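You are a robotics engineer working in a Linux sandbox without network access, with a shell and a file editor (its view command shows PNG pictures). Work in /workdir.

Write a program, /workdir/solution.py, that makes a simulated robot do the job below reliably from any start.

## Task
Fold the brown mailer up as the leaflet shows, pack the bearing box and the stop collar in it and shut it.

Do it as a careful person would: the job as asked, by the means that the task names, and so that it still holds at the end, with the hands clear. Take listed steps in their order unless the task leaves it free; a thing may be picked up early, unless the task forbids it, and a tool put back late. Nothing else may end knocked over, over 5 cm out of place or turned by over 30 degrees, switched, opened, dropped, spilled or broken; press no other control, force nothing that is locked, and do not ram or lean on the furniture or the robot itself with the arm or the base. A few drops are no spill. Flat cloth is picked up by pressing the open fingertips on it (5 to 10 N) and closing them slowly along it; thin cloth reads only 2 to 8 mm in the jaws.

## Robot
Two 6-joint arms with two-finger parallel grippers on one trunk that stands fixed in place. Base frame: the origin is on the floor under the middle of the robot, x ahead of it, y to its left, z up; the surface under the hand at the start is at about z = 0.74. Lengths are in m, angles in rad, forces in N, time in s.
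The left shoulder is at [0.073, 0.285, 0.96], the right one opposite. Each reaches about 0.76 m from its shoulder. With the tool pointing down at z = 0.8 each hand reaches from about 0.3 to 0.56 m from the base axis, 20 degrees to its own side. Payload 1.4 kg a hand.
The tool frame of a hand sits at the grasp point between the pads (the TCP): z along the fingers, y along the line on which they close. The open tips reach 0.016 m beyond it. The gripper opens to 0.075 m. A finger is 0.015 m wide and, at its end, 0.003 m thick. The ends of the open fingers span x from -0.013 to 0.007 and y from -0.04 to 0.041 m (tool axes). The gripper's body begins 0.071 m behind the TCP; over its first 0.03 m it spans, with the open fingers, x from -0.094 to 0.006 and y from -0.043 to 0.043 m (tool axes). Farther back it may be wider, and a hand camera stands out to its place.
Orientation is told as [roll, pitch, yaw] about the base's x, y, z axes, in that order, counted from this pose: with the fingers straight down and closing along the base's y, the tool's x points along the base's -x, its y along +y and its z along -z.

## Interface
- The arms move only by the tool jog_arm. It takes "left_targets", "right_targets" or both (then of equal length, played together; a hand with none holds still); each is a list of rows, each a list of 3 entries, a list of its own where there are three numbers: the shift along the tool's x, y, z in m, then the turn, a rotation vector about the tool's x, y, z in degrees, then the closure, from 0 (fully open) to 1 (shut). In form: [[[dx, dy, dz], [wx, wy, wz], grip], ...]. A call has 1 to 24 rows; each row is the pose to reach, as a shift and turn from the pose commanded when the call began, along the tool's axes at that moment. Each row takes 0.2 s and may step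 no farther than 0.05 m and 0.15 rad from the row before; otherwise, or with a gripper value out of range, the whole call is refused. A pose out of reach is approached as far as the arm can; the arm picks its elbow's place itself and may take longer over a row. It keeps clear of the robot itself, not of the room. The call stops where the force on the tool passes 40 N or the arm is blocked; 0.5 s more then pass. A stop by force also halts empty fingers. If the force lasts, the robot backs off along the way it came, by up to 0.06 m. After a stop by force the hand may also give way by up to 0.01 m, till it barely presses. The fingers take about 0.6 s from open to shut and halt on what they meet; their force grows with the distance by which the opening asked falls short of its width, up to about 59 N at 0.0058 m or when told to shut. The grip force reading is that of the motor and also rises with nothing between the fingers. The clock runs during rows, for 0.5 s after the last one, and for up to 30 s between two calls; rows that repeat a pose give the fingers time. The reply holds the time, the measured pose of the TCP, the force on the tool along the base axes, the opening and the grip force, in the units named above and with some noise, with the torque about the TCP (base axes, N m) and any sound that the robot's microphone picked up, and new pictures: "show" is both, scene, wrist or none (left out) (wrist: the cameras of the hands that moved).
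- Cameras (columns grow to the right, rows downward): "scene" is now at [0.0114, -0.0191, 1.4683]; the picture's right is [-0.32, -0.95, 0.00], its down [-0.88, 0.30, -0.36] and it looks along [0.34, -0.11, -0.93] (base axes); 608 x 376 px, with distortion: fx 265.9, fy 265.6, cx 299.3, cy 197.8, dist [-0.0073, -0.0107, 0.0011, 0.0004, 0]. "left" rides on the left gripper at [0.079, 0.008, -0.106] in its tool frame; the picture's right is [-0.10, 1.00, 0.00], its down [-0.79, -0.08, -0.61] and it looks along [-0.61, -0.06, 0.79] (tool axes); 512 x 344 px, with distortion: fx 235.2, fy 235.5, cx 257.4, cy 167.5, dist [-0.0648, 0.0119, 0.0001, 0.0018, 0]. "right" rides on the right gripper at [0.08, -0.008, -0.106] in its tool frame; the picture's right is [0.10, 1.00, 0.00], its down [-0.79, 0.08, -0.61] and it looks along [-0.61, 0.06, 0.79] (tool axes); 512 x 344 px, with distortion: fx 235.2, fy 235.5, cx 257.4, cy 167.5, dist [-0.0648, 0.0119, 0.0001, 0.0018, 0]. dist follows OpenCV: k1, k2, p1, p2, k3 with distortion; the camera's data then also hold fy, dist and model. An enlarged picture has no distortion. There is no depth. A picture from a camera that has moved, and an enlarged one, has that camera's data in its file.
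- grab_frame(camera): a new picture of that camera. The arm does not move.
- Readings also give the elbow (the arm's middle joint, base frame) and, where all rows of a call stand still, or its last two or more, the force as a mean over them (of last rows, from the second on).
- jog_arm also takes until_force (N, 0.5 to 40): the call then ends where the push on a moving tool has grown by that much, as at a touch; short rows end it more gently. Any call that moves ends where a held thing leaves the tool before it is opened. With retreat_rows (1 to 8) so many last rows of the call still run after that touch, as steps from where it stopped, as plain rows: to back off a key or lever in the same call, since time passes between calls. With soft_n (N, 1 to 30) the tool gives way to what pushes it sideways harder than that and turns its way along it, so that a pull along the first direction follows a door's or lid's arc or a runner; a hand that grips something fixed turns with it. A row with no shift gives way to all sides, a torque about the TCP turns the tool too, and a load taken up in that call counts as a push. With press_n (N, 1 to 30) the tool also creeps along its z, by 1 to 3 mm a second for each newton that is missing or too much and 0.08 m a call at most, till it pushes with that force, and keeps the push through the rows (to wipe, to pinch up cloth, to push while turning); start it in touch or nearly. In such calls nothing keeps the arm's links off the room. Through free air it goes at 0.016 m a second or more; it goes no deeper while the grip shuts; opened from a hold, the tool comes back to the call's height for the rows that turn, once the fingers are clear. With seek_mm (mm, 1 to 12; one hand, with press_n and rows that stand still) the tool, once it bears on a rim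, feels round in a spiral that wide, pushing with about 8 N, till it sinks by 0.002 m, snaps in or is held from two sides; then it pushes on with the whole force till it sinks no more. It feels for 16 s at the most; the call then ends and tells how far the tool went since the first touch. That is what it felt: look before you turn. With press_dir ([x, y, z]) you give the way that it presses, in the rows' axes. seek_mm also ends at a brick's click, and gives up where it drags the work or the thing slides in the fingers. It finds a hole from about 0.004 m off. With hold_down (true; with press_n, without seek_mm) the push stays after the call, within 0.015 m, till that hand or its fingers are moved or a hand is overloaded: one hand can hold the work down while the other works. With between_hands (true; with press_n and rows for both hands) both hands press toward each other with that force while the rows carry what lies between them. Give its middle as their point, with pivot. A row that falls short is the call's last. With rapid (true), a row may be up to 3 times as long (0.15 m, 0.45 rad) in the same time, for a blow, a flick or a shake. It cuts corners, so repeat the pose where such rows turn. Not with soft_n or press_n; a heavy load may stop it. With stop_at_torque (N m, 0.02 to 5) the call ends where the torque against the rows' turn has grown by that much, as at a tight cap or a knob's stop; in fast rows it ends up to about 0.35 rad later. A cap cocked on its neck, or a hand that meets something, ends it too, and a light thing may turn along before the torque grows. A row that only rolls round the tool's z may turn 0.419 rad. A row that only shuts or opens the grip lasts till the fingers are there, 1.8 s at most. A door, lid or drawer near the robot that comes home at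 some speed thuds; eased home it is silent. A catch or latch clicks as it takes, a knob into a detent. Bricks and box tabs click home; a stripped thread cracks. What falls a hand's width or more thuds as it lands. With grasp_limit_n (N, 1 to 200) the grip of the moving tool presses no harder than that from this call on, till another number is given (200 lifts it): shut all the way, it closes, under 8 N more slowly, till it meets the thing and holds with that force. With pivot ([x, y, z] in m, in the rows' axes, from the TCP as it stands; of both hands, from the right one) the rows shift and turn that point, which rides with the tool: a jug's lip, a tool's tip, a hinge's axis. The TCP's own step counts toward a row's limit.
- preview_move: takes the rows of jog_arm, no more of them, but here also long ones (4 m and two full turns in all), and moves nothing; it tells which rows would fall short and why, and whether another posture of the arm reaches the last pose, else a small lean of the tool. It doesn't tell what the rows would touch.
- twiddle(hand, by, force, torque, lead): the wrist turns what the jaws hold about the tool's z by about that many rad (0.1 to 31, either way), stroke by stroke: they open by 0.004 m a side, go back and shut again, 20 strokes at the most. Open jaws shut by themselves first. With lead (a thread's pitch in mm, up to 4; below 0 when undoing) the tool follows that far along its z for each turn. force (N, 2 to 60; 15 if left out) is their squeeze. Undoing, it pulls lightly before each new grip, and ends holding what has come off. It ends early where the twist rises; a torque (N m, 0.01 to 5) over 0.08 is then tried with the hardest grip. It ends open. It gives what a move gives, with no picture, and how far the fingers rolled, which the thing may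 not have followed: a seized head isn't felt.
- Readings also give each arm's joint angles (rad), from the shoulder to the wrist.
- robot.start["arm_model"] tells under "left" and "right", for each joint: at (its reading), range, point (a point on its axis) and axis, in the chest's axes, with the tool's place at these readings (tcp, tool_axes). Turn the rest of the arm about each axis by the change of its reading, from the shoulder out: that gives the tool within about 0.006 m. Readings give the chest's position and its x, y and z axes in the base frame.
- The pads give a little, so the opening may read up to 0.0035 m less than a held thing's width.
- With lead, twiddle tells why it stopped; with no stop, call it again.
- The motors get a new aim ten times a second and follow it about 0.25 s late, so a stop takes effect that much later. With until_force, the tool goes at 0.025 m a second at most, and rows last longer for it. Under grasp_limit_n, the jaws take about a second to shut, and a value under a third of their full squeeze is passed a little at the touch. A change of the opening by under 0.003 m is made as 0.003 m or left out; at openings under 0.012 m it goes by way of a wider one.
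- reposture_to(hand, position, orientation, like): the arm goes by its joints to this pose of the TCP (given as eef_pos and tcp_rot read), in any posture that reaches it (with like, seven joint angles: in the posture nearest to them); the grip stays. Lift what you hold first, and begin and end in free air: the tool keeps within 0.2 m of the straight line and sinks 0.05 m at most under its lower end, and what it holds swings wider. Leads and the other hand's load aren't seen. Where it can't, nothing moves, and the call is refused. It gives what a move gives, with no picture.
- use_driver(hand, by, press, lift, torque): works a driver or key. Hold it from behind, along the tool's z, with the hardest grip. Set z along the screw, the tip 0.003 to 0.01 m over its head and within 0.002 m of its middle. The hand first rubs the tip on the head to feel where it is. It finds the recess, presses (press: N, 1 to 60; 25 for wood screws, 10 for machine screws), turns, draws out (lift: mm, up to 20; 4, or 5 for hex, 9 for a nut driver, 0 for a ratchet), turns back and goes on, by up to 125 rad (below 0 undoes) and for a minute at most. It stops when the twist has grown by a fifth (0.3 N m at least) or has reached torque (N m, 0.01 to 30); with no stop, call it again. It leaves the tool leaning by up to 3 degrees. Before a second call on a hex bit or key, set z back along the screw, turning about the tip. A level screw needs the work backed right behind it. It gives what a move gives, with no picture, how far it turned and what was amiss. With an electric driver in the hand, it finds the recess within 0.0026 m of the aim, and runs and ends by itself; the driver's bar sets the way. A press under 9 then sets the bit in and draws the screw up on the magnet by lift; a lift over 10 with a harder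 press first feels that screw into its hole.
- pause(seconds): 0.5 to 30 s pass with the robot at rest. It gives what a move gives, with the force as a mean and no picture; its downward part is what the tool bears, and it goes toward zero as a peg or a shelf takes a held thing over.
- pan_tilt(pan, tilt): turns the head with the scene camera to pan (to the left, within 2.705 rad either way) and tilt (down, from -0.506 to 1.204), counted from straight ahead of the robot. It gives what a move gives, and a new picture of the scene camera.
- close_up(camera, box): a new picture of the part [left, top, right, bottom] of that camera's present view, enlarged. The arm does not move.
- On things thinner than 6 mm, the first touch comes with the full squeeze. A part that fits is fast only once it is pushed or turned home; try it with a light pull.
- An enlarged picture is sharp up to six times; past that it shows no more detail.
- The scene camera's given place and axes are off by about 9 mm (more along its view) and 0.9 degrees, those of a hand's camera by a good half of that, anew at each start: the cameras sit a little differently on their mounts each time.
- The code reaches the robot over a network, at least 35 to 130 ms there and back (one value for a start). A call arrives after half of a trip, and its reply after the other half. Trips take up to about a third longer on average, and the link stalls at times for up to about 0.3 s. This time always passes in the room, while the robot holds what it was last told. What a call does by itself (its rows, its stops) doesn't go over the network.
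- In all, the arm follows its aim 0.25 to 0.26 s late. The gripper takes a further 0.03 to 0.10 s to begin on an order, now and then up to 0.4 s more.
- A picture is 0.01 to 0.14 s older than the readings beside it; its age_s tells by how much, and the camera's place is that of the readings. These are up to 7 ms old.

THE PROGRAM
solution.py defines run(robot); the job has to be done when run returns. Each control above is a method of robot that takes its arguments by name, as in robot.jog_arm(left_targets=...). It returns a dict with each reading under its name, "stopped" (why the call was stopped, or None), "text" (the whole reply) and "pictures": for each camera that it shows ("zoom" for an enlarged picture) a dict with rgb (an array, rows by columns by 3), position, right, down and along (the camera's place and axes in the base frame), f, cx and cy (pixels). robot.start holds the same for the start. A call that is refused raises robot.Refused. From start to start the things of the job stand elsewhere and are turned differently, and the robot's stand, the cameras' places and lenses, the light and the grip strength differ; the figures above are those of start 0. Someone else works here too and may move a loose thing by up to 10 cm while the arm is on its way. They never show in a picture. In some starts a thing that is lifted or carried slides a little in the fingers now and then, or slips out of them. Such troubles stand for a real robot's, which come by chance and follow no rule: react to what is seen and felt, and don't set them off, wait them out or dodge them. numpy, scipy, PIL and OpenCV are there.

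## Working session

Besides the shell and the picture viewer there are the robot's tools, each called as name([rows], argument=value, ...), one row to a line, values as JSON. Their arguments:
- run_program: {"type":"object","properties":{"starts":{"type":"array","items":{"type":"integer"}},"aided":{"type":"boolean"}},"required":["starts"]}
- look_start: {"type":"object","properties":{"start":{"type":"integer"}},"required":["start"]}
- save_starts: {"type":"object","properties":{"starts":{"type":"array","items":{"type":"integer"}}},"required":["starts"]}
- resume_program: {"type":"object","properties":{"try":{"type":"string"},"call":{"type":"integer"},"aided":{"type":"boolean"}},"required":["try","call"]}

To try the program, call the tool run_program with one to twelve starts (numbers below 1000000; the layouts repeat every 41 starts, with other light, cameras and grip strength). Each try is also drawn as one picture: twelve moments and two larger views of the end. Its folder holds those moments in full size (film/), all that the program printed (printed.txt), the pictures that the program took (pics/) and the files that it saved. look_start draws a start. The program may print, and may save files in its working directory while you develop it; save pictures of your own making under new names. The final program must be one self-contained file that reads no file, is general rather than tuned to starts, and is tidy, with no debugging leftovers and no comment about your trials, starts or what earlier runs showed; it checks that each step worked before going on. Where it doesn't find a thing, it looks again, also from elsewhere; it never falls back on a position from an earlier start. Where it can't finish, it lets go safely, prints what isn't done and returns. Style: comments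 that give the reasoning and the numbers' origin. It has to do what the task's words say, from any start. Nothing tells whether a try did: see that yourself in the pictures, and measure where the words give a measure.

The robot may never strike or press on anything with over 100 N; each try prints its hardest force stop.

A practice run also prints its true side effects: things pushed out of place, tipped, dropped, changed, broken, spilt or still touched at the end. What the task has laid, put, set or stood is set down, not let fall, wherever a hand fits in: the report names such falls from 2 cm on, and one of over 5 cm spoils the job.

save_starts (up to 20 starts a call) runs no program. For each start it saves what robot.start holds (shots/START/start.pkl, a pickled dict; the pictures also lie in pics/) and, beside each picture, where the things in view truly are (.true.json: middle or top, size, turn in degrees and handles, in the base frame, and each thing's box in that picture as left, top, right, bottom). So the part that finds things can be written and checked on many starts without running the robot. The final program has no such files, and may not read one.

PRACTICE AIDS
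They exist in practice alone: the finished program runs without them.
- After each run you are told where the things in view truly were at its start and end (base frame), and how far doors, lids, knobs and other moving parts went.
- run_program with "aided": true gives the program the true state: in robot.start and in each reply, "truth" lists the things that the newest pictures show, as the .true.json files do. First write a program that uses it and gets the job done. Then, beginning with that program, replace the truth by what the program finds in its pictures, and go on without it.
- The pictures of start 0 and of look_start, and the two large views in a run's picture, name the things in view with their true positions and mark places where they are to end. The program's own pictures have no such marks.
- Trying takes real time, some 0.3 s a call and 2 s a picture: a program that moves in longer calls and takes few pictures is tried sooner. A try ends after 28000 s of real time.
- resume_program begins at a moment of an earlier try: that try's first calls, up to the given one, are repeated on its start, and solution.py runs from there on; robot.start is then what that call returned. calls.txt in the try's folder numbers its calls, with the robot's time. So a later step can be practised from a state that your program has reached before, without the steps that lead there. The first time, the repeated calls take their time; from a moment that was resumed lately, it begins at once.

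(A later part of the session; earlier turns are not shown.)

run_program(starts=[20,21,22,23,24,25,26,27], aided=true)

```text
start 20: the program ran to its end; ended at 1025 s after 549 calls; force stops 0; side effects: none; picture: runs/094_start20/film.png
truly, at the start (base frame, m): brown mailer middle [0.396, -0.191, 0.741], turned 29.0 degrees; bearing box middle [0.628, 0.224, 0.749], turned -86.0 degrees; brown mailer inside top [0.394, -0.188, 0.743], turned 29.0 degrees; stop collar middle [0.606, -0.318, 0.748], turned -142.0 degrees; brown mailer left outer wall middle [0.287, -0.251, 0.741], turned to -0.0 degrees (shut 90.0, open 0.0); brown mailer left wall top middle [0.256, -0.268, 0.741], turned to -0.0 degrees (shut 90.0, open 0.0); brown mailer left back ear middle [0.254, -0.171, 0.741], turned to 0.0 degrees (shut 90.0, open 0.0); brown mailer left front ear middle [0.337, -0.322, 0.741], turned to -0.0 degrees (shut 90.0, open 0.0); brown mailer left inner wall middle [0.226, -0.285, 0.741], turned to -0.0 degrees (shut 90.0, open 0.0); brown mailer back wall middle [0.354, -0.114, 0.741], turned to -0.0 degrees (shut 90.0, open 0.0); brown mailer front wall middle [0.439, -0.268, 0.741], turned to 0.0 degrees (shut 90.0, open 0.0); brown mailer left lid wing middle [0.22, -0.089, 0.741], turned to 0.0 degrees (shut 90.0, open 0.0); brown mailer lid middle [0.312, -0.038, 0.741], turned to -0.0 degrees (shut 90.0, open 0.0); brown mailer right outer wall middle [0.506, -0.131, 0.741], turned to -0.0 degrees (shut 90.0, open 0.0); brown mailer right back ear middle [0.455, -0.06, 0.741], turned to 0.0 degrees (shut 90.0, open 0.0); brown mailer right front ear middle [0.539, -0.212, 0.741], turned to -0.0 degrees (shut 90.0, open 0.0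)
truly, at the end (base frame, m): brown mailer middle [0.362, -0.027, 0.741], turned -92.0 degrees; bearing box middle [0.356, -0.004, 0.752], turned -91.0 degrees; brown mailer right wall top middle [0.359, -0.117, 0.805], turned to 87.4 degrees (shut 90.0, open 0.0); brown mailer left wall top middle [0.364, 0.064, 0.805], turned to 87.8 degrees (shut 90.0, open 0.0); brown mailer right outer wall middle [0.359, -0.12, 0.773], turned to 89.6 degrees (shut 90.0, open 0.0); brown mailer left outer wall middle [0.365, 0.067, 0.773], turned to 89.6 degrees (shut 90.0, open 0.0); brown mailer right front ear middle [0.327, -0.116, 0.772], turned to 89.5 degrees (shut 90.0, open 0.0); brown mailer right lid wing middle [0.36, -0.109, 0.779], turned to 89.1 degrees (shut 90.0, open 0.0); brown mailer left front ear middle [0.333, 0.064, 0.772], turned to 89.5 degrees (shut 90.0, open 0.0); brown mailer right inner wall middle [0.359, -0.113, 0.774], turned to 92.0 degrees (shut 90.0, open 0.0); brown mailer left inner wall middle [0.364, 0.06, 0.774], turned to 91.6 degrees (shut 90.0, open 0.0); brown mailer left lid wing middle [0.365, 0.054, 0.779], turned to 92.5 degrees (shut 90.0, open 0.0); brown mailer lid middle [0.362, -0.027, 0.802], turned to 91.2 degrees (shut 90.0, open 0.0); brown mailer front wall middle [0.305, -0.025, 0.773], turned to 89.2 degrees (shut 90.0, open 0.0); brown mailer tuck flap middle [0.308, -0.025, 0.772], turned to 88.4 degrees (shut 90.0, open 0.0); brown mailer back wall middle [0.418, -0.028, 0.773], turned to 91.2 degrees (shut 90.0, open 0.0)
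truly, parts that move: brown mailer left outer wall turns from 90 (shut) to 0 (open) degrees: -0 at the start, -1.2 to 90.4 on the way, 89.6 at the end; brown mailer left wall top turns from 90 (shut) to 0 (open) degrees: -0 at the start, -0.4 to 97.8 on the way, 87.8 at the end; brown mailer left back ear turns from 90 (shut) to 0 (open) degrees: 0 at the start, -78.8 to 166.1 on the way, 89.5 at the end; brown mailer left front ear turns from 90 (shut) to 0 (open) degrees: -0 at the start, -69.9 to 169.8 on the way, 89.5 at the end; brown mailer left inner wall turns from 90 (shut) to 0 (open) degrees: -0 at the start, -0 to 110.7 on the way, 91.6 at the end; brown mailer back wall turns from 90 (shut) to 0 (open) degrees: -0 at the start, -0.1 to 162.7 on the way, 91.2 at the end; brown mailer front wall turns from 90 (shut) to 0 (open) degrees: 0 at the start, -0.1 to 159.3 on the way, 89.2 at the end; brown mailer left lid wing turns from 90 (shut) to 0 (open) degrees: 0 at the start, -0.3 to 171.6 on the way, 92.5 at the end
slide was broken off: stopped in row 24 (left hand): the arm was blocked (hand on something outside); the commanded pose is now the measured one
The mailer is folded, packed and shut.

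start 21: the program ran to its end; ended at 1041 s after 552 calls; force stops 0; side effects: none; picture: runs/094_start21/film.png
truly, at the start (base frame, m): brown mailer middle [0.297, -0.15, 0.741], turned -91.0 degrees; bearing box middle [0.437, 0.159, 0.749], turned -86.0 degrees; brown mailer inside top [0.301, -0.15, 0.743], turned -91.0 degrees; stop collar middle [0.372, -0.384, 0.748], turned -163.0 degrees; brown mailer left wall top middle [0.3, 0.01, 0.741], turned to 0.0 degrees (shut 90.0, open 0.0); brown mailer left outer wall middle [0.299, -0.025, 0.741], turned to -0.0 degrees (shut 90.0, open 0.0); brown mailer left inner wall middle [0.3, 0.045, 0.741], turned to 0.0 degrees (shut 90.0, open 0.0); brown mailer left front ear middle [0.212, -0.033, 0.741], turned to -0.0 degrees (shut 90.0, open 0.0); brown mailer left back ear middle [0.385, -0.036, 0.741], turned to 0.0 degrees (shut 90.0, open 0.0); brown mailer front wall middle [0.209, -0.148, 0.741], turned to 0.0 degrees (shut 90.0, open 0.0); brown mailer back wall middle [0.385, -0.151, 0.741], turned to -0.0 degrees (shut 90.0, open 0.0); brown mailer left lid wing middle [0.473, -0.047, 0.741], turned to 0.0 degrees (shut 90.0, open 0.0); brown mailer lid middle [0.471, -0.152, 0.741], turned to -0.0 degrees (shut 90.0, open 0.0); brown mailer right inner wall middle [0.294, -0.344, 0.741], turned to 0.0 degrees (shut 90.0, open 0.0); brown mailer right front ear middle [0.208, -0.263, 0.741], turned to -0.0 degrees (shut 90.0, open 0.0); brown mailer right outer wall middle [0.295, -0.275, 0.741], turned to -0.0 degrees (shut 90.0, open 0.0)
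truly, at the end (base frame, m): brown mailer middle [0.376, -0.028, 0.741], turned -92.0 degrees; bearing box middle [0.369, -0.006, 0.752], turned 177.0 degrees; brown mailer left wall top middle [0.38, 0.063, 0.805], turned to 87.3 degrees (shut 90.0, open 0.0); brown mailer right wall top middle [0.373, -0.118, 0.805], turned to 88.3 degrees (shut 90.0, open 0.0); brown mailer left outer wall middle [0.38, 0.066, 0.773], turned to 89.6 degrees (shut 90.0, open 0.0); brown mailer left front ear middle [0.348, 0.064, 0.772], turned to 89.5 degrees (shut 90.0, open 0.0); brown mailer right outer wall middle [0.372, -0.121, 0.773], turned to 89.6 degrees (shut 90.0, open 0.0); brown mailer right front ear middle [0.341, -0.116, 0.772], turned to 89.5 degrees (shut 90.0, open 0.0); brown mailer left inner wall middle [0.379, 0.059, 0.774], turned to 92.1 degrees (shut 90.0, open 0.0); brown mailer left lid wing middle [0.38, 0.053, 0.779], turned to 93.6 degrees (shut 90.0, open 0.0); brown mailer right lid wing middle [0.374, -0.11, 0.779], turned to 90.1 degrees (shut 90.0, open 0.0); brown mailer right inner wall middle [0.373, -0.114, 0.774], turned to 91.0 degrees (shut 90.0, open 0.0); brown mailer lid middle [0.376, -0.028, 0.802], turned to 91.2 degrees (shut 90.0, open 0.0); brown mailer front wall middle [0.319, -0.025, 0.773], turned to 89.2 degrees (shut 90.0, open 0.0); brown mailer tuck flap middle [0.322, -0.025, 0.772], turned to 88.4 degrees (shut 90.0, open 0.0); brown mailer back wall middle [0.432, -0.03, 0.773], turned to 91.2 degrees (shut 90.0, open 0.0)
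truly, parts that move: brown mailer left wall top turns from 90 (shut) to 0 (open) degrees: 0 at the start, -1.8 to 97.8 on the way, 87.3 at the end; brown mailer left outer wall turns from 90 (shut) to 0 (open) degrees: -0 at the start, -1.6 to 90.4 on the way, 89.6 at the end; brown mailer left inner wall turns from 90 (shut) to 0 (open) degrees: 0 at the start, 0 to 110.5 on the way, 92.1 at the end; brown mailer left front ear turns from 90 (shut) to 0 (open) degrees: -0 at the start, -71.5 to 161.2 on the way, 89.5 at the end; brown mailer left back ear turns from 90 (shut) to 0 (open) degrees: 0 at the start, -77.3 to 166.5 on the way, 89.5 at the end; brown mailer front wall turns from 90 (shut) to 0 (open) degrees: 0 at the start, 0 to 160.1 on the way, 89.2 at the end; brown mailer back wall turns from 90 (shut) to 0 (open) degrees: -0 at the start, -0 to 162 on the way, 91.2 at the end; brown mailer left lid wing turns from 90 (shut) to 0 (open) degrees: 0 at the start, 0 to 171.3 on the way, 93.6 at the end
The mailer is folded, packed and shut.

start 22: the program ran to its end; ended at 951 s after 520 calls; force stops 0; side effects: none; picture: runs/094_start22/film.png
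truly, at the start (base frame, m): brown mailer middle [0.284, -0.023, 0.741], turned -117.0 degrees; bearing box middle [0.476, 0.315, 0.749], turned 137.0 degrees; brown mailer inside top [0.287, -0.025, 0.743], turned -117.0 degrees; stop collar middle [0.321, -0.251, 0.748], turned 112.0 degrees; brown mailer right back ear middle [0.31, -0.164, 0.741], turned to 0.0 degrees (shut 90.0, open 0.0); brown mailer back wall middle [0.363, -0.062, 0.741], turned to -0.0 degrees (shut 90.0, open 0.0); brown mailer right outer wall middle [0.228, -0.135, 0.741], turned to -0.0 degrees (shut 90.0, open 0.0); brown mailer right wall top middle [0.212, -0.166, 0.741], turned to 0.0 degrees (shut 90.0, open 0.0); brown mailer right lid wing middle [0.393, -0.195, 0.741], turned to 0.0 degrees (shut 90.0, open 0.0); brown mailer lid middle [0.44, -0.101, 0.741], turned to -0.0 degrees (shut 90.0, open 0.0); brown mailer left outer wall middle [0.339, 0.089, 0.741], turned to -0.0 degrees (shut 90.0, open 0.0); brown mailer left wall top middle [0.355, 0.12, 0.741], turned to 0.0 degrees (shut 90.0, open 0.0); brown mailer left front ear middle [0.257, 0.119, 0.741], turned to -0.0 degrees (shut 90.0, open 0.0); brown mailer right inner wall middle [0.197, -0.197, 0.741], turned to 0.0 degrees (shut 90.0, open 0.0); brown mailer left inner wall middle [0.37, 0.151, 0.741], turned to 0.0 degrees (shut 90.0, open 0.0); brown mailer front wall middle [0.205, 0.016, 0.741], turned to 0.0 degrees (shut 90.0, open 0.0)
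truly, at the end (base frame, m): brown mailer middle [0.356, -0.011, 0.741], turned -87.0 degrees; bearing box middle [0.346, 0.009, 0.752], turned -176.0 degrees; brown mailer right wall top middle [0.361, -0.101, 0.805], turned to 87.1 degrees (shut 90.0, open 0.0); brown mailer left wall top middle [0.351, 0.079, 0.804], turned to 93.0 degrees (shut 90.0, open 0.0); brown mailer right outer wall middle [0.361, -0.104, 0.773], turned to 89.6 degrees (shut 90.0, open 0.0); brown mailer left outer wall middle [0.351, 0.082, 0.773], turned to 89.6 degrees (shut 90.0, open 0.0); brown mailer right front ear middle [0.329, -0.103, 0.772], turned to 89.5 degrees (shut 90.0, open 0.0); brown mailer right inner wall middle [0.361, -0.097, 0.774], turned to 92.3 degrees (shut 90.0, open 0.0); brown mailer left front ear middle [0.319, 0.077, 0.772], turned to 89.5 degrees (shut 90.0, open 0.0); brown mailer right lid wing middle [0.361, -0.092, 0.779], turned to 91.5 degrees (shut 90.0, open 0.0); brown mailer left lid wing middle [0.352, 0.07, 0.779], turned to 91.3 degrees (shut 90.0, open 0.0); brown mailer left inner wall middle [0.351, 0.075, 0.773], turned to 86.4 degrees (shut 90.0, open 0.0); brown mailer lid middle [0.356, -0.011, 0.802], turned to 91.2 degrees (shut 90.0, open 0.0); brown mailer front wall middle [0.299, -0.014, 0.773], turned to 89.2 degrees (shut 90.0, open 0.0); brown mailer tuck flap middle [0.302, -0.014, 0.772], turned to 88.4 degrees (shut 90.0, open 0.0); brown mailer back wall middle [0.412, -0.008, 0.773], turned to 91.2 degrees (shut 90.0, open 0.0)
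truly, parts that move: brown mailer right back ear turns from 90 (shut) to 0 (open) degrees: 0 at the start, -78.5 to 160.9 on the way, 89.5 at the end; brown mailer back wall turns from 90 (shut) to 0 (open) degrees: -0 at the start, -0 to 162.4 on the way, 91.2 at the end; brown mailer right outer wall turns from 90 (shut) to 0 (open) degrees: -0 at the start, -1.7 to 90.4 on the way, 89.6 at the end; brown mailer right wall top turns from 90 (shut) to 0 (open) degrees: 0 at the start, -0.7 to 98 on the way, 87.1 at the end; brown mailer right lid wing turns from 90 (shut) to 0 (open) degrees: 0 at the start, 0 to 171 on the way, 91.5 at the end; brown mailer lid turns from 90 (shut) to 0 (open) degrees: -0 at the start, -63.1 to 91.2 on the way, 91.2 at the end; brown mailer left outer wall turns from 90 (shut) to 0 (open) degrees: -0 at the start, -1.8 to 90.4 on the way, 89.6 at the end; brown mailer left wall top turns from 90 (shut) to 0 (open) degrees: 0 at the start, -1 to 97.9 on the way, 93 at the end
The mailer is folded, packed and shut.

start 23: the program ran to its end; ended at 1036 s after 541 calls; force stops 0; side effects: none; picture: runs/094_start23/film.png
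truly, at the start (base frame, m): brown mailer middle [0.451, -0.241, 0.741], turned -9.0 degrees; bearing box middle [0.316, 0.016, 0.749], turned -88.0 degrees; brown mailer inside top [0.451, -0.237, 0.743], turned -9.0 degrees; stop collar middle [0.615, -0.434, 0.748], turned 177.0 degrees; brown mailer left lid wing middle [0.372, -0.053, 0.741], turned to 0.0 degrees (shut 90.0, open 0.0); brown mailer left back ear middle [0.35, -0.139, 0.741], turned to 0.0 degrees (shut 90.0, open 0.0); brown mailer tuck flap middle [0.489, 0.013, 0.741], turned to -0.0 degrees (shut 90.0, open 0.0); brown mailer lid middle [0.476, -0.069, 0.741], turned to -0.0 degrees (shut 90.0, open 0.0); brown mailer left inner wall middle [0.259, -0.213, 0.741], turned to -0.0 degrees (shut 90.0, open 0.0); brown mailer left wall top middle [0.292, -0.218, 0.741], turned to -0.0 degrees (shut 90.0, open 0.0); brown mailer left outer wall middle [0.327, -0.223, 0.741], turned to -0.0 degrees (shut 90.0, open 0.0); brown mailer back wall middle [0.464, -0.154, 0.741], turned to -0.0 degrees (shut 90.0, open 0.0); brown mailer left front ear middle [0.324, -0.31, 0.741], turned to -0.0 degrees (shut 90.0, open 0.0); brown mailer right lid wing middle [0.581, -0.084, 0.741], turned to 0.0 degrees (shut 90.0, open 0.0); brown mailer front wall middle [0.438, -0.328, 0.741], turned to 0.0 degrees (shut 90.0, open 0.0); brown mailer right back ear middle [0.577, -0.173, 0.741], turned to 0.0 degrees (shut 90.0, open 0.0)
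truly, at the end (base frame, m): brown mailer middle [0.388, -0.011, 0.741], turned -89.0 degrees; bearing box middle [0.385, 0.009, 0.752], turned -179.0 degrees; brown mailer left wall top middle [0.387, 0.079, 0.804], turned to 92.9 degrees (shut 90.0, open 0.0); brown mailer right wall top middle [0.39, -0.102, 0.805], turned to 88.5 degrees (shut 90.0, open 0.0); brown mailer right front ear middle [0.358, -0.102, 0.772], turned to 89.5 degrees (shut 90.0, open 0.0); brown mailer left outer wall middle [0.387, 0.082, 0.773], turned to 89.6 degrees (shut 90.0, open 0.0); brown mailer left front ear middle [0.355, 0.078, 0.772], turned to 89.5 degrees (shut 90.0, open 0.0); brown mailer right outer wall middle [0.39, -0.105, 0.773], turned to 89.6 degrees (shut 90.0, open 0.0); brown mailer left lid wing middle [0.388, 0.07, 0.779], turned to 91.0 degrees (shut 90.0, open 0.0); brown mailer left inner wall middle [0.387, 0.075, 0.773], turned to 86.4 degrees (shut 90.0, open 0.0); brown mailer right inner wall middle [0.39, -0.098, 0.774], turned to 90.9 degrees (shut 90.0, open 0.0); brown mailer right lid wing middle [0.391, -0.093, 0.779], turned to 90.8 degrees (shut 90.0, open 0.0); brown mailer lid middle [0.389, -0.011, 0.802], turned to 91.2 degrees (shut 90.0, open 0.0); brown mailer front wall middle [0.332, -0.013, 0.773], turned to 89.2 degrees (shut 90.0, open 0.0); brown mailer tuck flap middle [0.335, -0.012, 0.772], turned to 88.4 degrees (shut 90.0, open 0.0); brown mailer back wall middle [0.444, -0.01, 0.773], turned to 91.2 degrees (shut 90.0, open 0.0)
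truly, parts that move: brown mailer left lid wing turns from 90 (shut) to 0 (open) degrees: 0 at the start, 0 to 169.5 on the way, 91 at the end; brown mailer left back ear turns from 90 (shut) to 0 (open) degrees: 0 at the start, -77.9 to 164.8 on the way, 89.5 at the end; brown mailer tuck flap turns from 90 (shut) to 0 (open) degrees: -0 at the start, -9.3 to 117.5 on the way, 88.4 at the end; brown mailer lid turns from 90 (shut) to 0 (open) degrees: -0 at the start, -62.8 to 91.2 on the way, 91.2 at the end; brown mailer left inner wall turns from 90 (shut) to 0 (open) degrees: -0 at the start, -0 to 110 on the way, 86.4 at the end; brown mailer left wall top turns from 90 (shut) to 0 (open) degrees: -0 at the start, -0.6 to 98 on the way, 92.9 at the end; brown mailer left outer wall turns from 90 (shut) to 0 (open) degrees: -0 at the start, -1.9 to 90.4 on the way, 89.6 at the end; brown mailer back wall turns from 90 (shut) to 0 (open) degrees: -0 at the start, -0.1 to 162.3 on the way, 91.2 at the end
The mailer is folded, packed and shut.

start 24: the program ran to its end; ended at 979 s after 527 calls; force stops 0; side effects: none; picture: runs/094_start24/film.png
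truly, at the start (base frame, m): brown mailer middle [0.372, -0.088, 0.741], turned -104.0 degrees; bearing box middle [0.339, 0.196, 0.749], turned -87.0 degrees; brown mailer inside top [0.376, -0.089, 0.743], turned -104.0 degrees; stop collar middle [0.475, -0.307, 0.748], turned -154.0 degrees; brown mailer right outer wall middle [0.342, -0.21, 0.741], turned to -0.0 degrees (shut 90.0, open 0.0); brown mailer left front ear middle [0.315, 0.044, 0.741], turned to -0.0 degrees (shut 90.0, open 0.0); brown mailer right wall top middle [0.334, -0.243, 0.741], turned to 0.0 degrees (shut 90.0, open 0.0); brown mailer right inner wall middle [0.326, -0.277, 0.741], turned to 0.0 degrees (shut 90.0, open 0.0); brown mailer right front ear middle [0.26, -0.179, 0.741], turned to -0.0 degrees (shut 90.0, open 0.0); brown mailer right back ear middle [0.429, -0.22, 0.741], turned to 0.0 degrees (shut 90.0, open 0.0); brown mailer front wall middle [0.287, -0.067, 0.741], turned to 0.0 degrees (shut 90.0, open 0.0); brown mailer left outer wall middle [0.402, 0.033, 0.741], turned to -0.0 degrees (shut 90.0, open 0.0); brown mailer left wall top middle [0.41, 0.067, 0.741], turned to 0.0 degrees (shut 90.0, open 0.0); brown mailer left inner wall middle [0.418, 0.1, 0.741], turned to 0.0 degrees (shut 90.0, open 0.0); brown mailer back wall middle [0.458, -0.109, 0.741], turned to -0.0 degrees (shut 90.0, open 0.0); brown mailer right lid wing middle [0.517, -0.232, 0.741], turned to 0.0 degrees (shut 90.0, open 0.0)
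truly, at the end (base frame, m): brown mailer middle [0.374, 0.0, 0.741], turned -93.0 degrees; brown mailer left wall top middle [0.379, 0.09, 0.805], turned to 86.9 degrees (shut 90.0, open 0.0); brown mailer right wall top middle [0.369, -0.09, 0.805], turned to 86.7 degrees (shut 90.0, open 0.0); brown mailer left front ear middle [0.348, 0.092, 0.772], turned to 89.5 degrees (shut 90.0, open 0.0); brown mailer left outer wall middle [0.38, 0.093, 0.773], turned to 89.6 degrees (shut 90.0, open 0.0); brown mailer right outer wall middle [0.369, -0.094, 0.773], turned to 89.6 degrees (shut 90.0, open 0.0); brown mailer right front ear middle [0.337, -0.088, 0.772], turned to 89.5 degrees (shut 90.0, open 0.0); brown mailer left inner wall middle [0.379, 0.086, 0.774], turned to 92.5 degrees (shut 90.0, open 0.0); brown mailer left lid wing middle [0.38, 0.082, 0.779], turned to 90.2 degrees (shut 90.0, open 0.0); brown mailer right inner wall middle [0.369, -0.086, 0.774], turned to 92.6 degrees (shut 90.0, open 0.0); brown mailer right lid wing middle [0.371, -0.081, 0.779], turned to 91.6 degrees (shut 90.0, open 0.0); brown mailer lid middle [0.375, 0.0, 0.802], turned to 91.2 degrees (shut 90.0, open 0.0); brown mailer front wall middle [0.317, 0.003, 0.773], turned to 89.2 degrees (shut 90.0, open 0.0); brown mailer tuck flap middle [0.32, 0.003, 0.772], turned to 88.4 degrees (shut 90.0, open 0.0); brown mailer back wall middle [0.43, -0.003, 0.773], turned to 91.2 degrees (shut 90.0, open 0.0)
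truly, parts that move: brown mailer right outer wall turns from 90 (shut) to 0 (open) degrees: -0 at the start, -2.1 to 90.4 on the way, 89.6 at the end; brown mailer left front ear turns from 90 (shut) to 0 (open) degrees: -0 at the start, -72.7 to 159.6 on the way, 89.5 at the end; brown mailer right wall top turns from 90 (shut) to 0 (open) degrees: 0 at the start, -1.7 to 96.7 on the way, 86.7 at the end; brown mailer right inner wall turns from 90 (shut) to 0 (open) degrees: 0 at the start, -0.2 to 110.3 on the way, 92.6 at the end; brown mailer right front ear turns from 90 (shut) to 0 (open) degrees: -0 at the start, -72.7 to 171.9 on the way, 89.5 at the end; brown mailer right back ear turns from 90 (shut) to 0 (open) degrees: 0 at the start, -78.3 to 167.3 on the way, 89.5 at the end; brown mailer front wall turns from 90 (shut) to 0 (open) degrees: 0 at the start, 0 to 161.1 on the way, 89.2 at the end; brown mailer left outer wall turns from 90 (shut) to 0 (open) degrees: -0 at the start, -2.4 to 90.4 on the way, 89.6 at the end
The mailer is folded, packed and shut.

start 25: the program ran to its end; ended at 1013 s after 524 calls; force stops 0; side effects: none; picture: runs/094_start25/film.png
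truly, at the start (base frame, m): brown mailer middle [0.399, -0.034, 0.741], turned -148.0 degrees; bearing box middle [0.424, 0.319, 0.749], turned -26.0 degrees; brown mailer inside top [0.401, -0.037, 0.743], turned -148.0 degrees; stop collar middle [0.261, -0.347, 0.748], turned 7.0 degrees; brown mailer front wall middle [0.352, 0.04, 0.741], turned to 0.0 degrees (shut 90.0, open 0.0); brown mailer left front ear middle [0.45, 0.101, 0.741], turned to -0.0 degrees (shut 90.0, open 0.0); brown mailer right front ear middle [0.256, -0.022, 0.741], turned to -0.0 degrees (shut 90.0, open 0.0); brown mailer right wall top middle [0.264, -0.12, 0.741], turned to 0.0 degrees (shut 90.0, open 0.0); brown mailer right inner wall middle [0.235, -0.138, 0.741], turned to 0.0 degrees (shut 90.0, open 0.0); brown mailer right outer wall middle [0.294, -0.101, 0.741], turned to -0.0 degrees (shut 90.0, open 0.0); brown mailer left outer wall middle [0.505, 0.033, 0.741], turned to -0.0 degrees (shut 90.0, open 0.0); brown mailer right back ear middle [0.349, -0.169, 0.741], turned to 0.0 degrees (shut 90.0, open 0.0); brown mailer left wall top middle [0.534, 0.052, 0.741], turned to 0.0 degrees (shut 90.0, open 0.0); brown mailer back wall middle [0.447, -0.108, 0.741], turned to -0.0 degrees (shut 90.0, open 0.0); brown mailer left inner wall middle [0.563, 0.07, 0.741], turned to 0.0 degrees (shut 90.0, open 0.0); brown mailer left back ear middle [0.543, -0.045, 0.741], turned to 0.0 degrees (shut 90.0, open 0.0)
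truly, at the end (base frame, m): brown mailer middle [0.368, -0.032, 0.741], turned -91.0 degrees; bearing box middle [0.364, -0.009, 0.752], turned 0.0 degrees; brown mailer right wall top middle [0.367, -0.122, 0.805], turned to 87.4 degrees (shut 90.0, open 0.0); brown mailer left wall top middle [0.369, 0.059, 0.805], turned to 87.2 degrees (shut 90.0, open 0.0); brown mailer right outer wall middle [0.367, -0.125, 0.773], turned to 89.6 degrees (shut 90.0, open 0.0); brown mailer right front ear middle [0.335, -0.121, 0.772], turned to 89.5 degrees (shut 90.0, open 0.0); brown mailer left outer wall middle [0.369, 0.062, 0.773], turned to 89.6 degrees (shut 90.0, open 0.0); brown mailer right inner wall middle [0.367, -0.118, 0.774], turned to 91.9 degrees (shut 90.0, open 0.0); brown mailer right lid wing middle [0.368, -0.113, 0.779], turned to 90.7 degrees (shut 90.0, open 0.0); brown mailer left front ear middle [0.337, 0.059, 0.772], turned to 89.5 degrees (shut 90.0, open 0.0); brown mailer left inner wall middle [0.369, 0.055, 0.774], turned to 92.1 degrees (shut 90.0, open 0.0); brown mailer left lid wing middle [0.37, 0.05, 0.779], turned to 90.4 degrees (shut 90.0, open 0.0); brown mailer lid middle [0.368, -0.032, 0.802], turned to 91.2 degrees (shut 90.0, open 0.0); brown mailer front wall middle [0.311, -0.031, 0.773], turned to 89.2 degrees (shut 90.0, open 0.0); brown mailer tuck flap middle [0.314, -0.031, 0.772], turned to 88.4 degrees (shut 90.0, open 0.0); brown mailer back wall middle [0.424, -0.032, 0.773], turned to 91.2 degrees (shut 90.0, open 0.0)
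truly, parts that move: brown mailer front wall turns from 90 (shut) to 0 (open) degrees: 0 at the start, 0 to 162.5 on the way, 89.2 at the end; brown mailer left front ear turns from 90 (shut) to 0 (open) degrees: -0 at the start, -76.3 to 163.2 on the way, 89.5 at the end; brown mailer right front ear turns from 90 (shut) to 0 (open) degrees: -0 at the start, -76.3 to 166.3 on the way, 89.5 at the end; brown mailer right wall top turns from 90 (shut) to 0 (open) degrees: 0 at the start, -1.2 to 98 on the way, 87.4 at the end; brown mailer right inner wall turns from 90 (shut) to 0 (open) degrees: 0 at the start, -0.1 to 110.4 on the way, 91.9 at the end; brown mailer right outer wall turns from 90 (shut) to 0 (open) degrees: -0 at the start, -2.5 to 90.4 on the way, 89.6 at the end; brown mailer left outer wall turns from 90 (shut) to 0 (open) degrees: -0 at the start, -1.3 to 90.4 on the way, 89.6 at the end; brown mailer right back ear turns from 90 (shut) to 0 (open) degrees: 0 at the start, -78.8 to 159.9 on the way, 89.5 at the end
The mailer is folded, packed and shut.

start 26: the program ran to its end; ended at 939 s after 506 calls; force stops 0; side effects: none; picture: runs/094_start26/film.png
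truly, at the start (base frame, m): brown mailer middle [0.44, 0.083, 0.741], turned -117.0 degrees; bearing box middle [0.46, 0.376, 0.749], turned -113.0 degrees; brown mailer inside top [0.444, 0.081, 0.743], turned -117.0 degrees; stop collar middle [0.478, -0.279, 0.748], turned 22.0 degrees; brown mailer front wall middle [0.362, 0.122, 0.741], turned to 0.0 degrees (shut 90.0, open 0.0); brown mailer left front ear middle [0.414, 0.225, 0.741], turned to -0.0 degrees (shut 90.0, open 0.0); brown mailer right front ear middle [0.311, 0.019, 0.741], turned to -0.0 degrees (shut 90.0, open 0.0); brown mailer left outer wall middle [0.496, 0.195, 0.741], turned to -0.0 degrees (shut 90.0, open 0.0); brown mailer right outer wall middle [0.384, -0.029, 0.741], turned to -0.0 degrees (shut 90.0, open 0.0); brown mailer left wall top middle [0.512, 0.226, 0.741], turned to 0.0 degrees (shut 90.0, open 0.0); brown mailer right wall top middle [0.369, -0.06, 0.741], turned to 0.0 degrees (shut 90.0, open 0.0); brown mailer back wall middle [0.519, 0.044, 0.741], turned to -0.0 degrees (shut 90.0, open 0.0); brown mailer left inner wall middle [0.527, 0.257, 0.741], turned to 0.0 degrees (shut 90.0, open 0.0); brown mailer right inner wall middle [0.353, -0.09, 0.741], turned to 0.0 degrees (shut 90.0, open 0.0); brown mailer left back ear middle [0.569, 0.147, 0.741], turned to 0.0 degrees (shut 90.0, open 0.0); brown mailer right back ear middle [0.466, -0.059, 0.741], turned to 0.0 degrees (shut 90.0, open 0.0)
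truly, at the end (base frame, m): brown mailer middle [0.413, 0.001, 0.741], turned -89.0 degrees; bearing box middle [0.408, 0.026, 0.752], turned -90.0 degrees; brown mailer left wall top middle [0.412, 0.091, 0.805], turned to 87.4 degrees (shut 90.0, open 0.0); brown mailer right wall top middle [0.414, -0.089, 0.805], turned to 87.5 degrees (shut 90.0, open 0.0); brown mailer left front ear middle [0.38, 0.091, 0.772], turned to 89.5 degrees (shut 90.0, open 0.0); brown mailer right front ear middle [0.382, -0.089, 0.772], turned to 89.5 degrees (shut 90.0, open 0.0); brown mailer left outer wall middle [0.412, 0.095, 0.773], turned to 89.6 degrees (shut 90.0, open 0.0); brown mailer right outer wall middle [0.414, -0.092, 0.773], turned to 89.6 degrees (shut 90.0, open 0.0); brown mailer left inner wall middle [0.412, 0.087, 0.774], turned to 91.9 degrees (shut 90.0, open 0.0); brown mailer left lid wing middle [0.413, 0.083, 0.779], turned to 91.4 degrees (shut 90.0, open 0.0); brown mailer right inner wall middle [0.414, -0.085, 0.774], turned to 91.8 degrees (shut 90.0, open 0.0); brown mailer right lid wing middle [0.415, -0.081, 0.779], turned to 90.2 degrees (shut 90.0, open 0.0); brown mailer lid middle [0.413, 0.001, 0.802], turned to 91.2 degrees (shut 90.0, open 0.0); brown mailer front wall middle [0.356, 0.0, 0.773], turned to 89.2 degrees (shut 90.0, open 0.0); brown mailer tuck flap middle [0.359, 0.001, 0.772], turned to 88.4 degrees (shut 90.0, open 0.0); brown mailer back wall middle [0.469, 0.002, 0.773], turned to 91.2 degrees (shut 90.0, open 0.0)
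truly, parts that move: brown mailer front wall turns from 90 (shut) to 0 (open) degrees: 0 at the start, -0.1 to 162.3 on the way, 89.2 at the end; brown mailer left front ear turns from 90 (shut) to 0 (open) degrees: -0 at the start, -74.9 to 159.7 on the way, 89.5 at the end; brown mailer right front ear turns from 90 (shut) to 0 (open) degrees: -0 at the start, -74.9 to 162 on the way, 89.5 at the end; brown mailer left outer wall turns from 90 (shut) to 0 (open) degrees: -0 at the start, -2.2 to 90.4 on the way, 89.6 at the end; brown mailer right outer wall turns from 90 (shut) to 0 (open) degrees: -0 at the start, -1.1 to 90.4 on the way, 89.6 at the end; brown mailer left wall top turns from 90 (shut) to 0 (open) degrees: 0 at the start, -0.5 to 95.6 on the way, 87.4 at the end; brown mailer right wall top turns from 90 (shut) to 0 (open) degrees: 0 at the start, -0.4 to 98.2 on the way, 87.5 at the end; brown mailer back wall turns from 90 (shut) to 0 (open) degrees: -0 at the start, -0 to 162.4 on the way, 91.2 at the end
The mailer is folded, packed and shut.

start 27: the program ran to its end; ended at 827 s after 443 calls; force stops 0; side effects: none; picture: runs/094_start27/film.png
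truly, at the start (base frame, m): brown mailer middle [0.467, 0.0, 0.741], turned -69.0 degrees; bearing box middle [0.456, 0.312, 0.749], turned 17.0 degrees; brown mailer inside top [0.471, 0.001, 0.743], turned -69.0 degrees; stop collar middle [0.562, -0.353, 0.748], turned 96.0 degrees; brown mailer left inner wall middle [0.398, 0.181, 0.741], turned to 0.0 degrees (shut 90.0, open 0.0); brown mailer left wall top middle [0.41, 0.149, 0.741], turned to 0.0 degrees (shut 90.0, open 0.0); brown mailer left outer wall middle [0.423, 0.117, 0.741], turned to -0.0 degrees (shut 90.0, open 0.0); brown mailer left front ear middle [0.345, 0.076, 0.741], turned to -0.0 degrees (shut 90.0, open 0.0)
truly, at the end (base frame, m): brown mailer middle [0.48, -0.036, 0.741], turned -89.0 degrees; bearing box middle [0.417, 0.357, 0.749], turned 0.0 degrees; brown mailer inside top [0.484, -0.036, 0.743], turned -89.0 degrees; stop collar middle [0.517, -0.457, 0.748], turned 96.0 degrees; brown mailer left wall top middle [0.476, 0.096, 0.794], turned to 41.2 degrees (shut 90.0, open 0.0); brown mailer left inner wall middle [0.477, 0.067, 0.808], turned to 67.9 degrees (shut 90.0, open 0.0); brown mailer right inner wall middle [0.485, -0.23, 0.742], turned to 0.3 degrees (shut 90.0, open 0.0); brown mailer left front ear middle [0.444, 0.055, 0.773], turned to 86.2 degrees (shut 90.0, open 0.0); brown mailer right wall top middle [0.484, -0.196, 0.742], turned to -0.3 degrees (shut 90.0, open 0.0); brown mailer right front ear middle [0.449, -0.131, 0.773], turned to 80.0 degrees (shut 90.0, open 0.0); brown mailer left outer wall middle [0.477, 0.077, 0.766], turned to 51.6 degrees (shut 90.0, open 0.0); brown mailer left lid wing middle [0.558, 0.071, 0.854], turned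 to 0.0 degrees (shut 90.0, open 0.0); brown mailer right lid wing middle [0.558, -0.139, 0.857], turned to 15.7 degrees (shut 90.0, open 0.0); brown mailer right outer wall middle [0.483, -0.161, 0.742], turned to 0.0 degrees (shut 90.0, open 0.0); brown mailer left back ear middle [0.509, 0.056, 0.771], turned to 87.4 degrees (shut 90.0, open 0.0); brown mailer right back ear middle [0.513, -0.127, 0.771], turned to 86.4 degrees (shut 90.0, open 0.0)
truly, parts that move: brown mailer left inner wall turns from 90 (shut) to 0 (open) degrees: 0 at the start, 0 to 114.4 on the way, 67.9 at the end; brown mailer left wall top turns from 90 (shut) to 0 (open) degrees: 0 at the start, -2 to 75.2 on the way, 41.2 at the end; brown mailer left outer wall turns from 90 (shut) to 0 (open) degrees: -0 at the start, -1.8 to 90.4 on the way, 51.6 at the end; brown mailer left front ear turns from 90 (shut) to 0 (open) degrees: -0 at the start, -71.4 to 166.2 on the way, 86.2 at the end; brown mailer front wall turns from 90 (shut) to 0 (open) degrees: 0 at the start, 0 to 160 on the way, 86.8 at the end; brown mailer left back ear turns from 90 (shut) to 0 (open) degrees: 0 at the start, -78.8 to 169 on the way, 87.4 at the end; brown mailer back wall turns from 90 (shut) to 0 (open) degrees: -0 at the start, -0 to 162.5 on the way, 90.9 at the end; brown mailer right front ear turns from 90 (shut) to 0 (open) degrees: -0 at the start, -71.4 to 154.5 on the way, 80 at the end
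side_wall has not worked: left outer at 52 degrees, lid at -19 degrees
side_wall has not worked: left outer at 52 degrees, lid at -20 degrees
side_wall was broken off: stopped in row 3 (left hand): the held thing left the tool; the commanded pose is now the measured one
side_wall has not worked: left outer at 52 degrees, lid at -22 degrees
side_wall has not worked: left outer at 52 degrees, lid at -21 degrees
Gave up: the step side_wall did not succeed. Not done: side wall left, press home left, side wall right, press home right, packing, fold wing left, fold wing right, shut right.
```

```bash
cd /workdir; W=200 ./lt 094_start27 'before side_wall' 50 | cut -c1-210
```

```text
SAVED 296 before side_wall 550s
298 touch cop 38 F [-1.1 0.1 -5.6] tips [-233.3 -24.6 3.5] [-165.4 -24.8 6.6] w68.0 g 0.0 | BW=92 FW=92 lid=-26 RLW=18 M[465, -46, 742] -92.0
299 down cop 5 F [-8.2 -2.1 -21.2] tips [-232.8 -23.2 3.4] [-165.2 -23.3 6] w67.7 g 0.1 | BW=92 FW=92 lid=-26 RLW=18 M[465, -46, 742] -92.0
300 down cop -3 F [-8 -1.5 -22.8] tips [-232.3 -23.3 3.4] [-164.6 -23.4 6.1] w67.7 g 0.1 | BW=92 FW=92 lid=-26 RLW=18 M[465, -46, 742] -92.0
301 closed cop -12 F [-8.3 -0.9 -22.2] tips [-231.9 -23.3 3.3] [-166 -23.3 5.6] w66.0 g 5.7 | BW=92 FW=92 lid=-26 RLW=18 M[465, -45, 742] -93.0
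302 tilting cop -38 F [-5.4 9.7 -20.3] tips [-222.1 -24.2 30.4] [-170.9 -24 9.3] w55.4 g 11.6 | BW=92 FW=92 lid=-26 TF=-1 M[465, -44, 742] -93.0
303 tilted cop -34 F [-4.5 13.5 -20.3] tips [-221.5 -24.6 37.3] [-173 -24.6 10.3] w55.4 g 12.1 | BW=92 FW=92 lid=-26 TF=-1 M[465, -44, 742] -93.0
309 577s hold r [31.5 9.2 5.5] e[-4 3 1] F[1 1.2 21.1] w0.0 | BW=92 FW=92 lid=-26 RLW=18 M[466, -44, 741] -93.0
311 580s under l [-222.7 -2.9 2.9] e[-12 5 3] F[-4.6 -0.3 3] w0.0 | BW=92 FW=92 lid=-26 RLW=18 M[466, -44, 741] -93.0
312 582s bend 14 f1.2 l [-207.3 -4 43.6] e[-2 4 -0] F[-1 0.7 -1.4] w0.0 | BW=92 FW=92 lid=-26 RLW=18 M[466, -44, 741] -93.0
313 583s bend 28 f1.4 l [-188.4 -4.4 73.2] e[-1 4 2] F[-1.5 1.7 0] w0.0 | BW=92 FW=91 lid=-26 M[466, -44, 741] -93.0
314 584s bend 42 f1.4 l [-166.1 -4.7 90.8] e[1 3 0] F[-1.5 1.5 -0.4] w0.0 | BW=92 FW=90 M[466, -44, 741] -93.0
315 586s bend 56 f1.3 l [-142.2 -6 103.8] e[1 2 0] F[-1.7 0.8 0.4] w12.5 | BW=92 FW=90 M[466, -44, 741] -93.0
316 588s bend 70 f1.2 l [-117.4 -9.2 108.4] e[-1 -1 -1] F[-0.7 0.6 0.2] w28.4 | BW=92 FW=90 M[466, -44, 741] -93.0
317 589s bend 84 f1.3 l [-90.6 -11.5 109.1] e[0 -4 -1] F[-1.2 0 1] w43.2 | BW=92 FW=90 M[466, -44, 741] -93.0
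318 591s bend 97 f1.2 l [-67.7 -10.8 104.4] e[-2 -3 -0] F[-1.4 -1 1] w55.4 | BW=92 FW=90 M[466, -44, 741] -93.0
319 592s bend 38 f1.5 l [-59.1 -10.5 99.1] e[-1 -0 1] F[-1.6 -0.9 1] w61.7 | BW=92 FW=90 M[466, -44, 741] -93.0
320 593s bend 47 f1.7 l [-52.2 -8.5 93.8] e[-2 4 2] F[-1.5 1.7 1.4] w64.7 | BW=92 FW=90 M[466, -44, 741] -93.0
321 594s bend 55 f2.1 l [-48.5 -9 89] e[-2 5 3] F[-0.9 1.4 2.8] w64.7 | BW=92 FW=90 M[466, -44, 741] -93.0
322 595s bend 64 f2.6 l [-48.4 -9 81.8] e[-2 7 -0] F[-0.4 2.1 1.1] w61.7 | BW=92 FW=90 M[466, -44, 741] -93.0
323 596s bend 78 f2.6 l [-48 -13.1 75.8] e[-1 5 -1] F[0 1.2 1.4] w57.8 | BW=92 FW=90 M[466, -44, 741] -93.0
324 598s bend 96 f2.4 l [-51.4 -16 67.1] e[-3 4 -2] F[-1.4 -0.5 1.7] w51.5 | BW=92 FW=90 M[466, -44, 741] -93.0
325 599s bend 107 f2.1 l [-55.5 -17 61] e[-4 3 3] F[-1.7 -2.1 2.1] w47.2 | BW=91 FW=90 M[466, -44, 741] -93.0
326 600s bend 117 f2.3 l [-57.9 -15.7 55.7] e[-4 4 5] F[0.2 -0.9 1.9] w43.2 | BW=91 FW=90 M[466, -44, 741] -93.0
327 601s bend 131 f2.6 l [-61.9 -16.7 48] e[-5 3 3] F[-0.2 -0.9 2] w39.3 | BW=91 FW=90 M[466, -44, 741] -93.0
328 603s low l [-74 -19.3 6] e[-6 -3 -3] F[-0.2 -2.2 2.2] w31.4 | BW=91 FW=90 lid=-26 M[466, -44, 741] -93.0
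329 605s shut 30 l [-94 -19.6 5.3] e[-4 -4 -5] F[-0.9 -0.8 -0.5] w8.6 | BW=91 FW=90 lid=-26 M[466, -44, 741] -93.0
333 613s push 12 clicks 0 l [-93.4 -16.9 18.3] e[-1 1 -1] F[-0.8 -1.2 11.1] w8.6 | BW=91 FW=90 lid=-26 M[466, -44, 741] -93.0
334 615s push 19 clicks 0 l [-92.2 -15.9 18.6] e[1 1 0] F[0.4 -1.6 17.8] w8.6 | BW=91 FW=90 lid=-26 M[466, -44, 741] -93.0
335 617s push 26 clicks 0 l [-91.6 -15.8 18.5] e[1 0 -0] F[0.5 -2.5 24.4] w8.6 | BW=91 FW=90 lid=-26 M[466, -44, 741] -93.0
CAP 336 left 1.06 [0.8 10.3 5.8 3.2 1.2 -0.2]
336 618s push 33 clicks 0 l [-93.8 -18.2 13] e[-2 -2 -5] F[0.5 -3 28.4] w8.6 | BW=91 FW=90 lid=-26 M[466, -44, 741] -93.0
locate None ('left outer', 'lid') [466.5 -43.6 -92.7 96.3 -19.3] moved [0.1 1.5 -0] 195 0.8 iou 0.862 | RLW=18 M[466, -44, 741] -93.0
locate None ('left outer', 'lid') [466.5 -43.5 -92.7 51.6 -19.3] moved [0.1 1.6 -0] 221 0.85 iou 0.91 | RLW=18 M[466, -44, 741] -93.0
NOT DONE ('side_wall', 'left') {'left outer': 52, 'lid': -19} | RLW=18 M[466, -44, 741] -93.0
room ('side_wall', 'left') 92
SAVED 342 before side_wall 632s
345 639s ear held r [90.6 33.9 52.4] e[-1 -1 4] F[-0.3 0.4 0.4] w2.3 | BW=84 FW=90 lid=-27 RLW=16 TF=-1 M[466, -42, 741] -92.0
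346 642s stood r [87.9 30.8 49.6] e[-4 9 10] F[-0.1 0.4 7.8] w2.3 | BW=92 FW=90 lid=-27 RLW=16 TF=-1 M[466, -42, 741] -92.0
351 651s ear held r [91.5 -35.8 48.7] e[-1 -1 0] F[-0 -0.2 0.6] w2.3 | BW=92 FW=90 lid=-27 RLW=16 M[465, -41, 743] -92.0 tilt 1
352 654s stood r [93.2 -34 48] e[1 -12 8] F[0.5 -3.6 6.8] w2.6 | BW=92 FW=92 lid=-27 RLW=16 M[468, -41, 741] -91.0
358 665s hold r [28 5.7 4.9] e[-4 1 -0] F[2.5 0.6 21.3] w0.0 | BW=92 FW=92 lid=-27 M[469, -41, 741] -91.0
360 668s bend 66 f1.0 l [-71.2 -20.9 80.8] e[-1 -1 -3] F[-0.7 1.5 -1.8] w63.4 | BW=92 FW=92 M[469, -41, 741] -91.0
361 669s bend 81 f1.2 l [-53 -21.9 70.8] e[-2 -2 -5] F[-0.6 -0.9 -1.7] w63.4 | BW=92 FW=92 M[469, -41, 741] -91.0
NEAR 362 {'hands': 5}
362 671s bend 94 f1.5 l [-38.7 -22 58.6] e[-5 -2 -4] F[-2.2 -1.1 -0.2] w63.4 | BW=92 FW=92 M[469, -41, 741] -91.0
NEAR 363 {'hands': 10}
363 672s bend 117 f1.5 l [-57.7 -19.4 55.7] e[-8 1 -9] F[-0.6 1.9 0.8] w50.5 | BW=92 FW=92 M[469, -41, 741] -91.0
364 673s bend 135 f0.0 l [-62.6 -22.8 45] e[-5 -3 0] F[-0.8 -1.1 0.7] w38.9 | BW=92 FW=92 M[469, -41, 741] -91.0
NEAR 365 {'hands': 13}
```

```bash
cd /workdir; grep -n "def side_wall" -B3 -A110 src/h_fold.py
```

```text
338-        self.ear(hand, wall)
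339-        self.let_go(OTHER[hand], (50, 0, 80))
340-
341:    def side_wall(self, hand):
342-        """Raises one side wall and rolls it over the ears; one that has sprung open is taken as it stands."""
343-        sprung = self.angles.get(f'{hand} outer', 0) > 30
344-        if sprung:
345-            if self.angles.get(f'{OTHER[hand]} outer', 0) < 30:
346-                self.stand_walls(OTHER[hand])
347-            self.catch_side(hand)
348-        else:
349-            self.raise_side(hand)
350-        self.roll_side(hand, 85 if sprung else 25)
351-        self.seat(hand)
352-        self.let_go(OTHER[hand], (20, -10, 100))
353-        self.angles.update({f'{hand} {name}': 90 for name in ('outer', 'top', 'inner', 'back ear', 'front ear')}, back=89, front=89)
```

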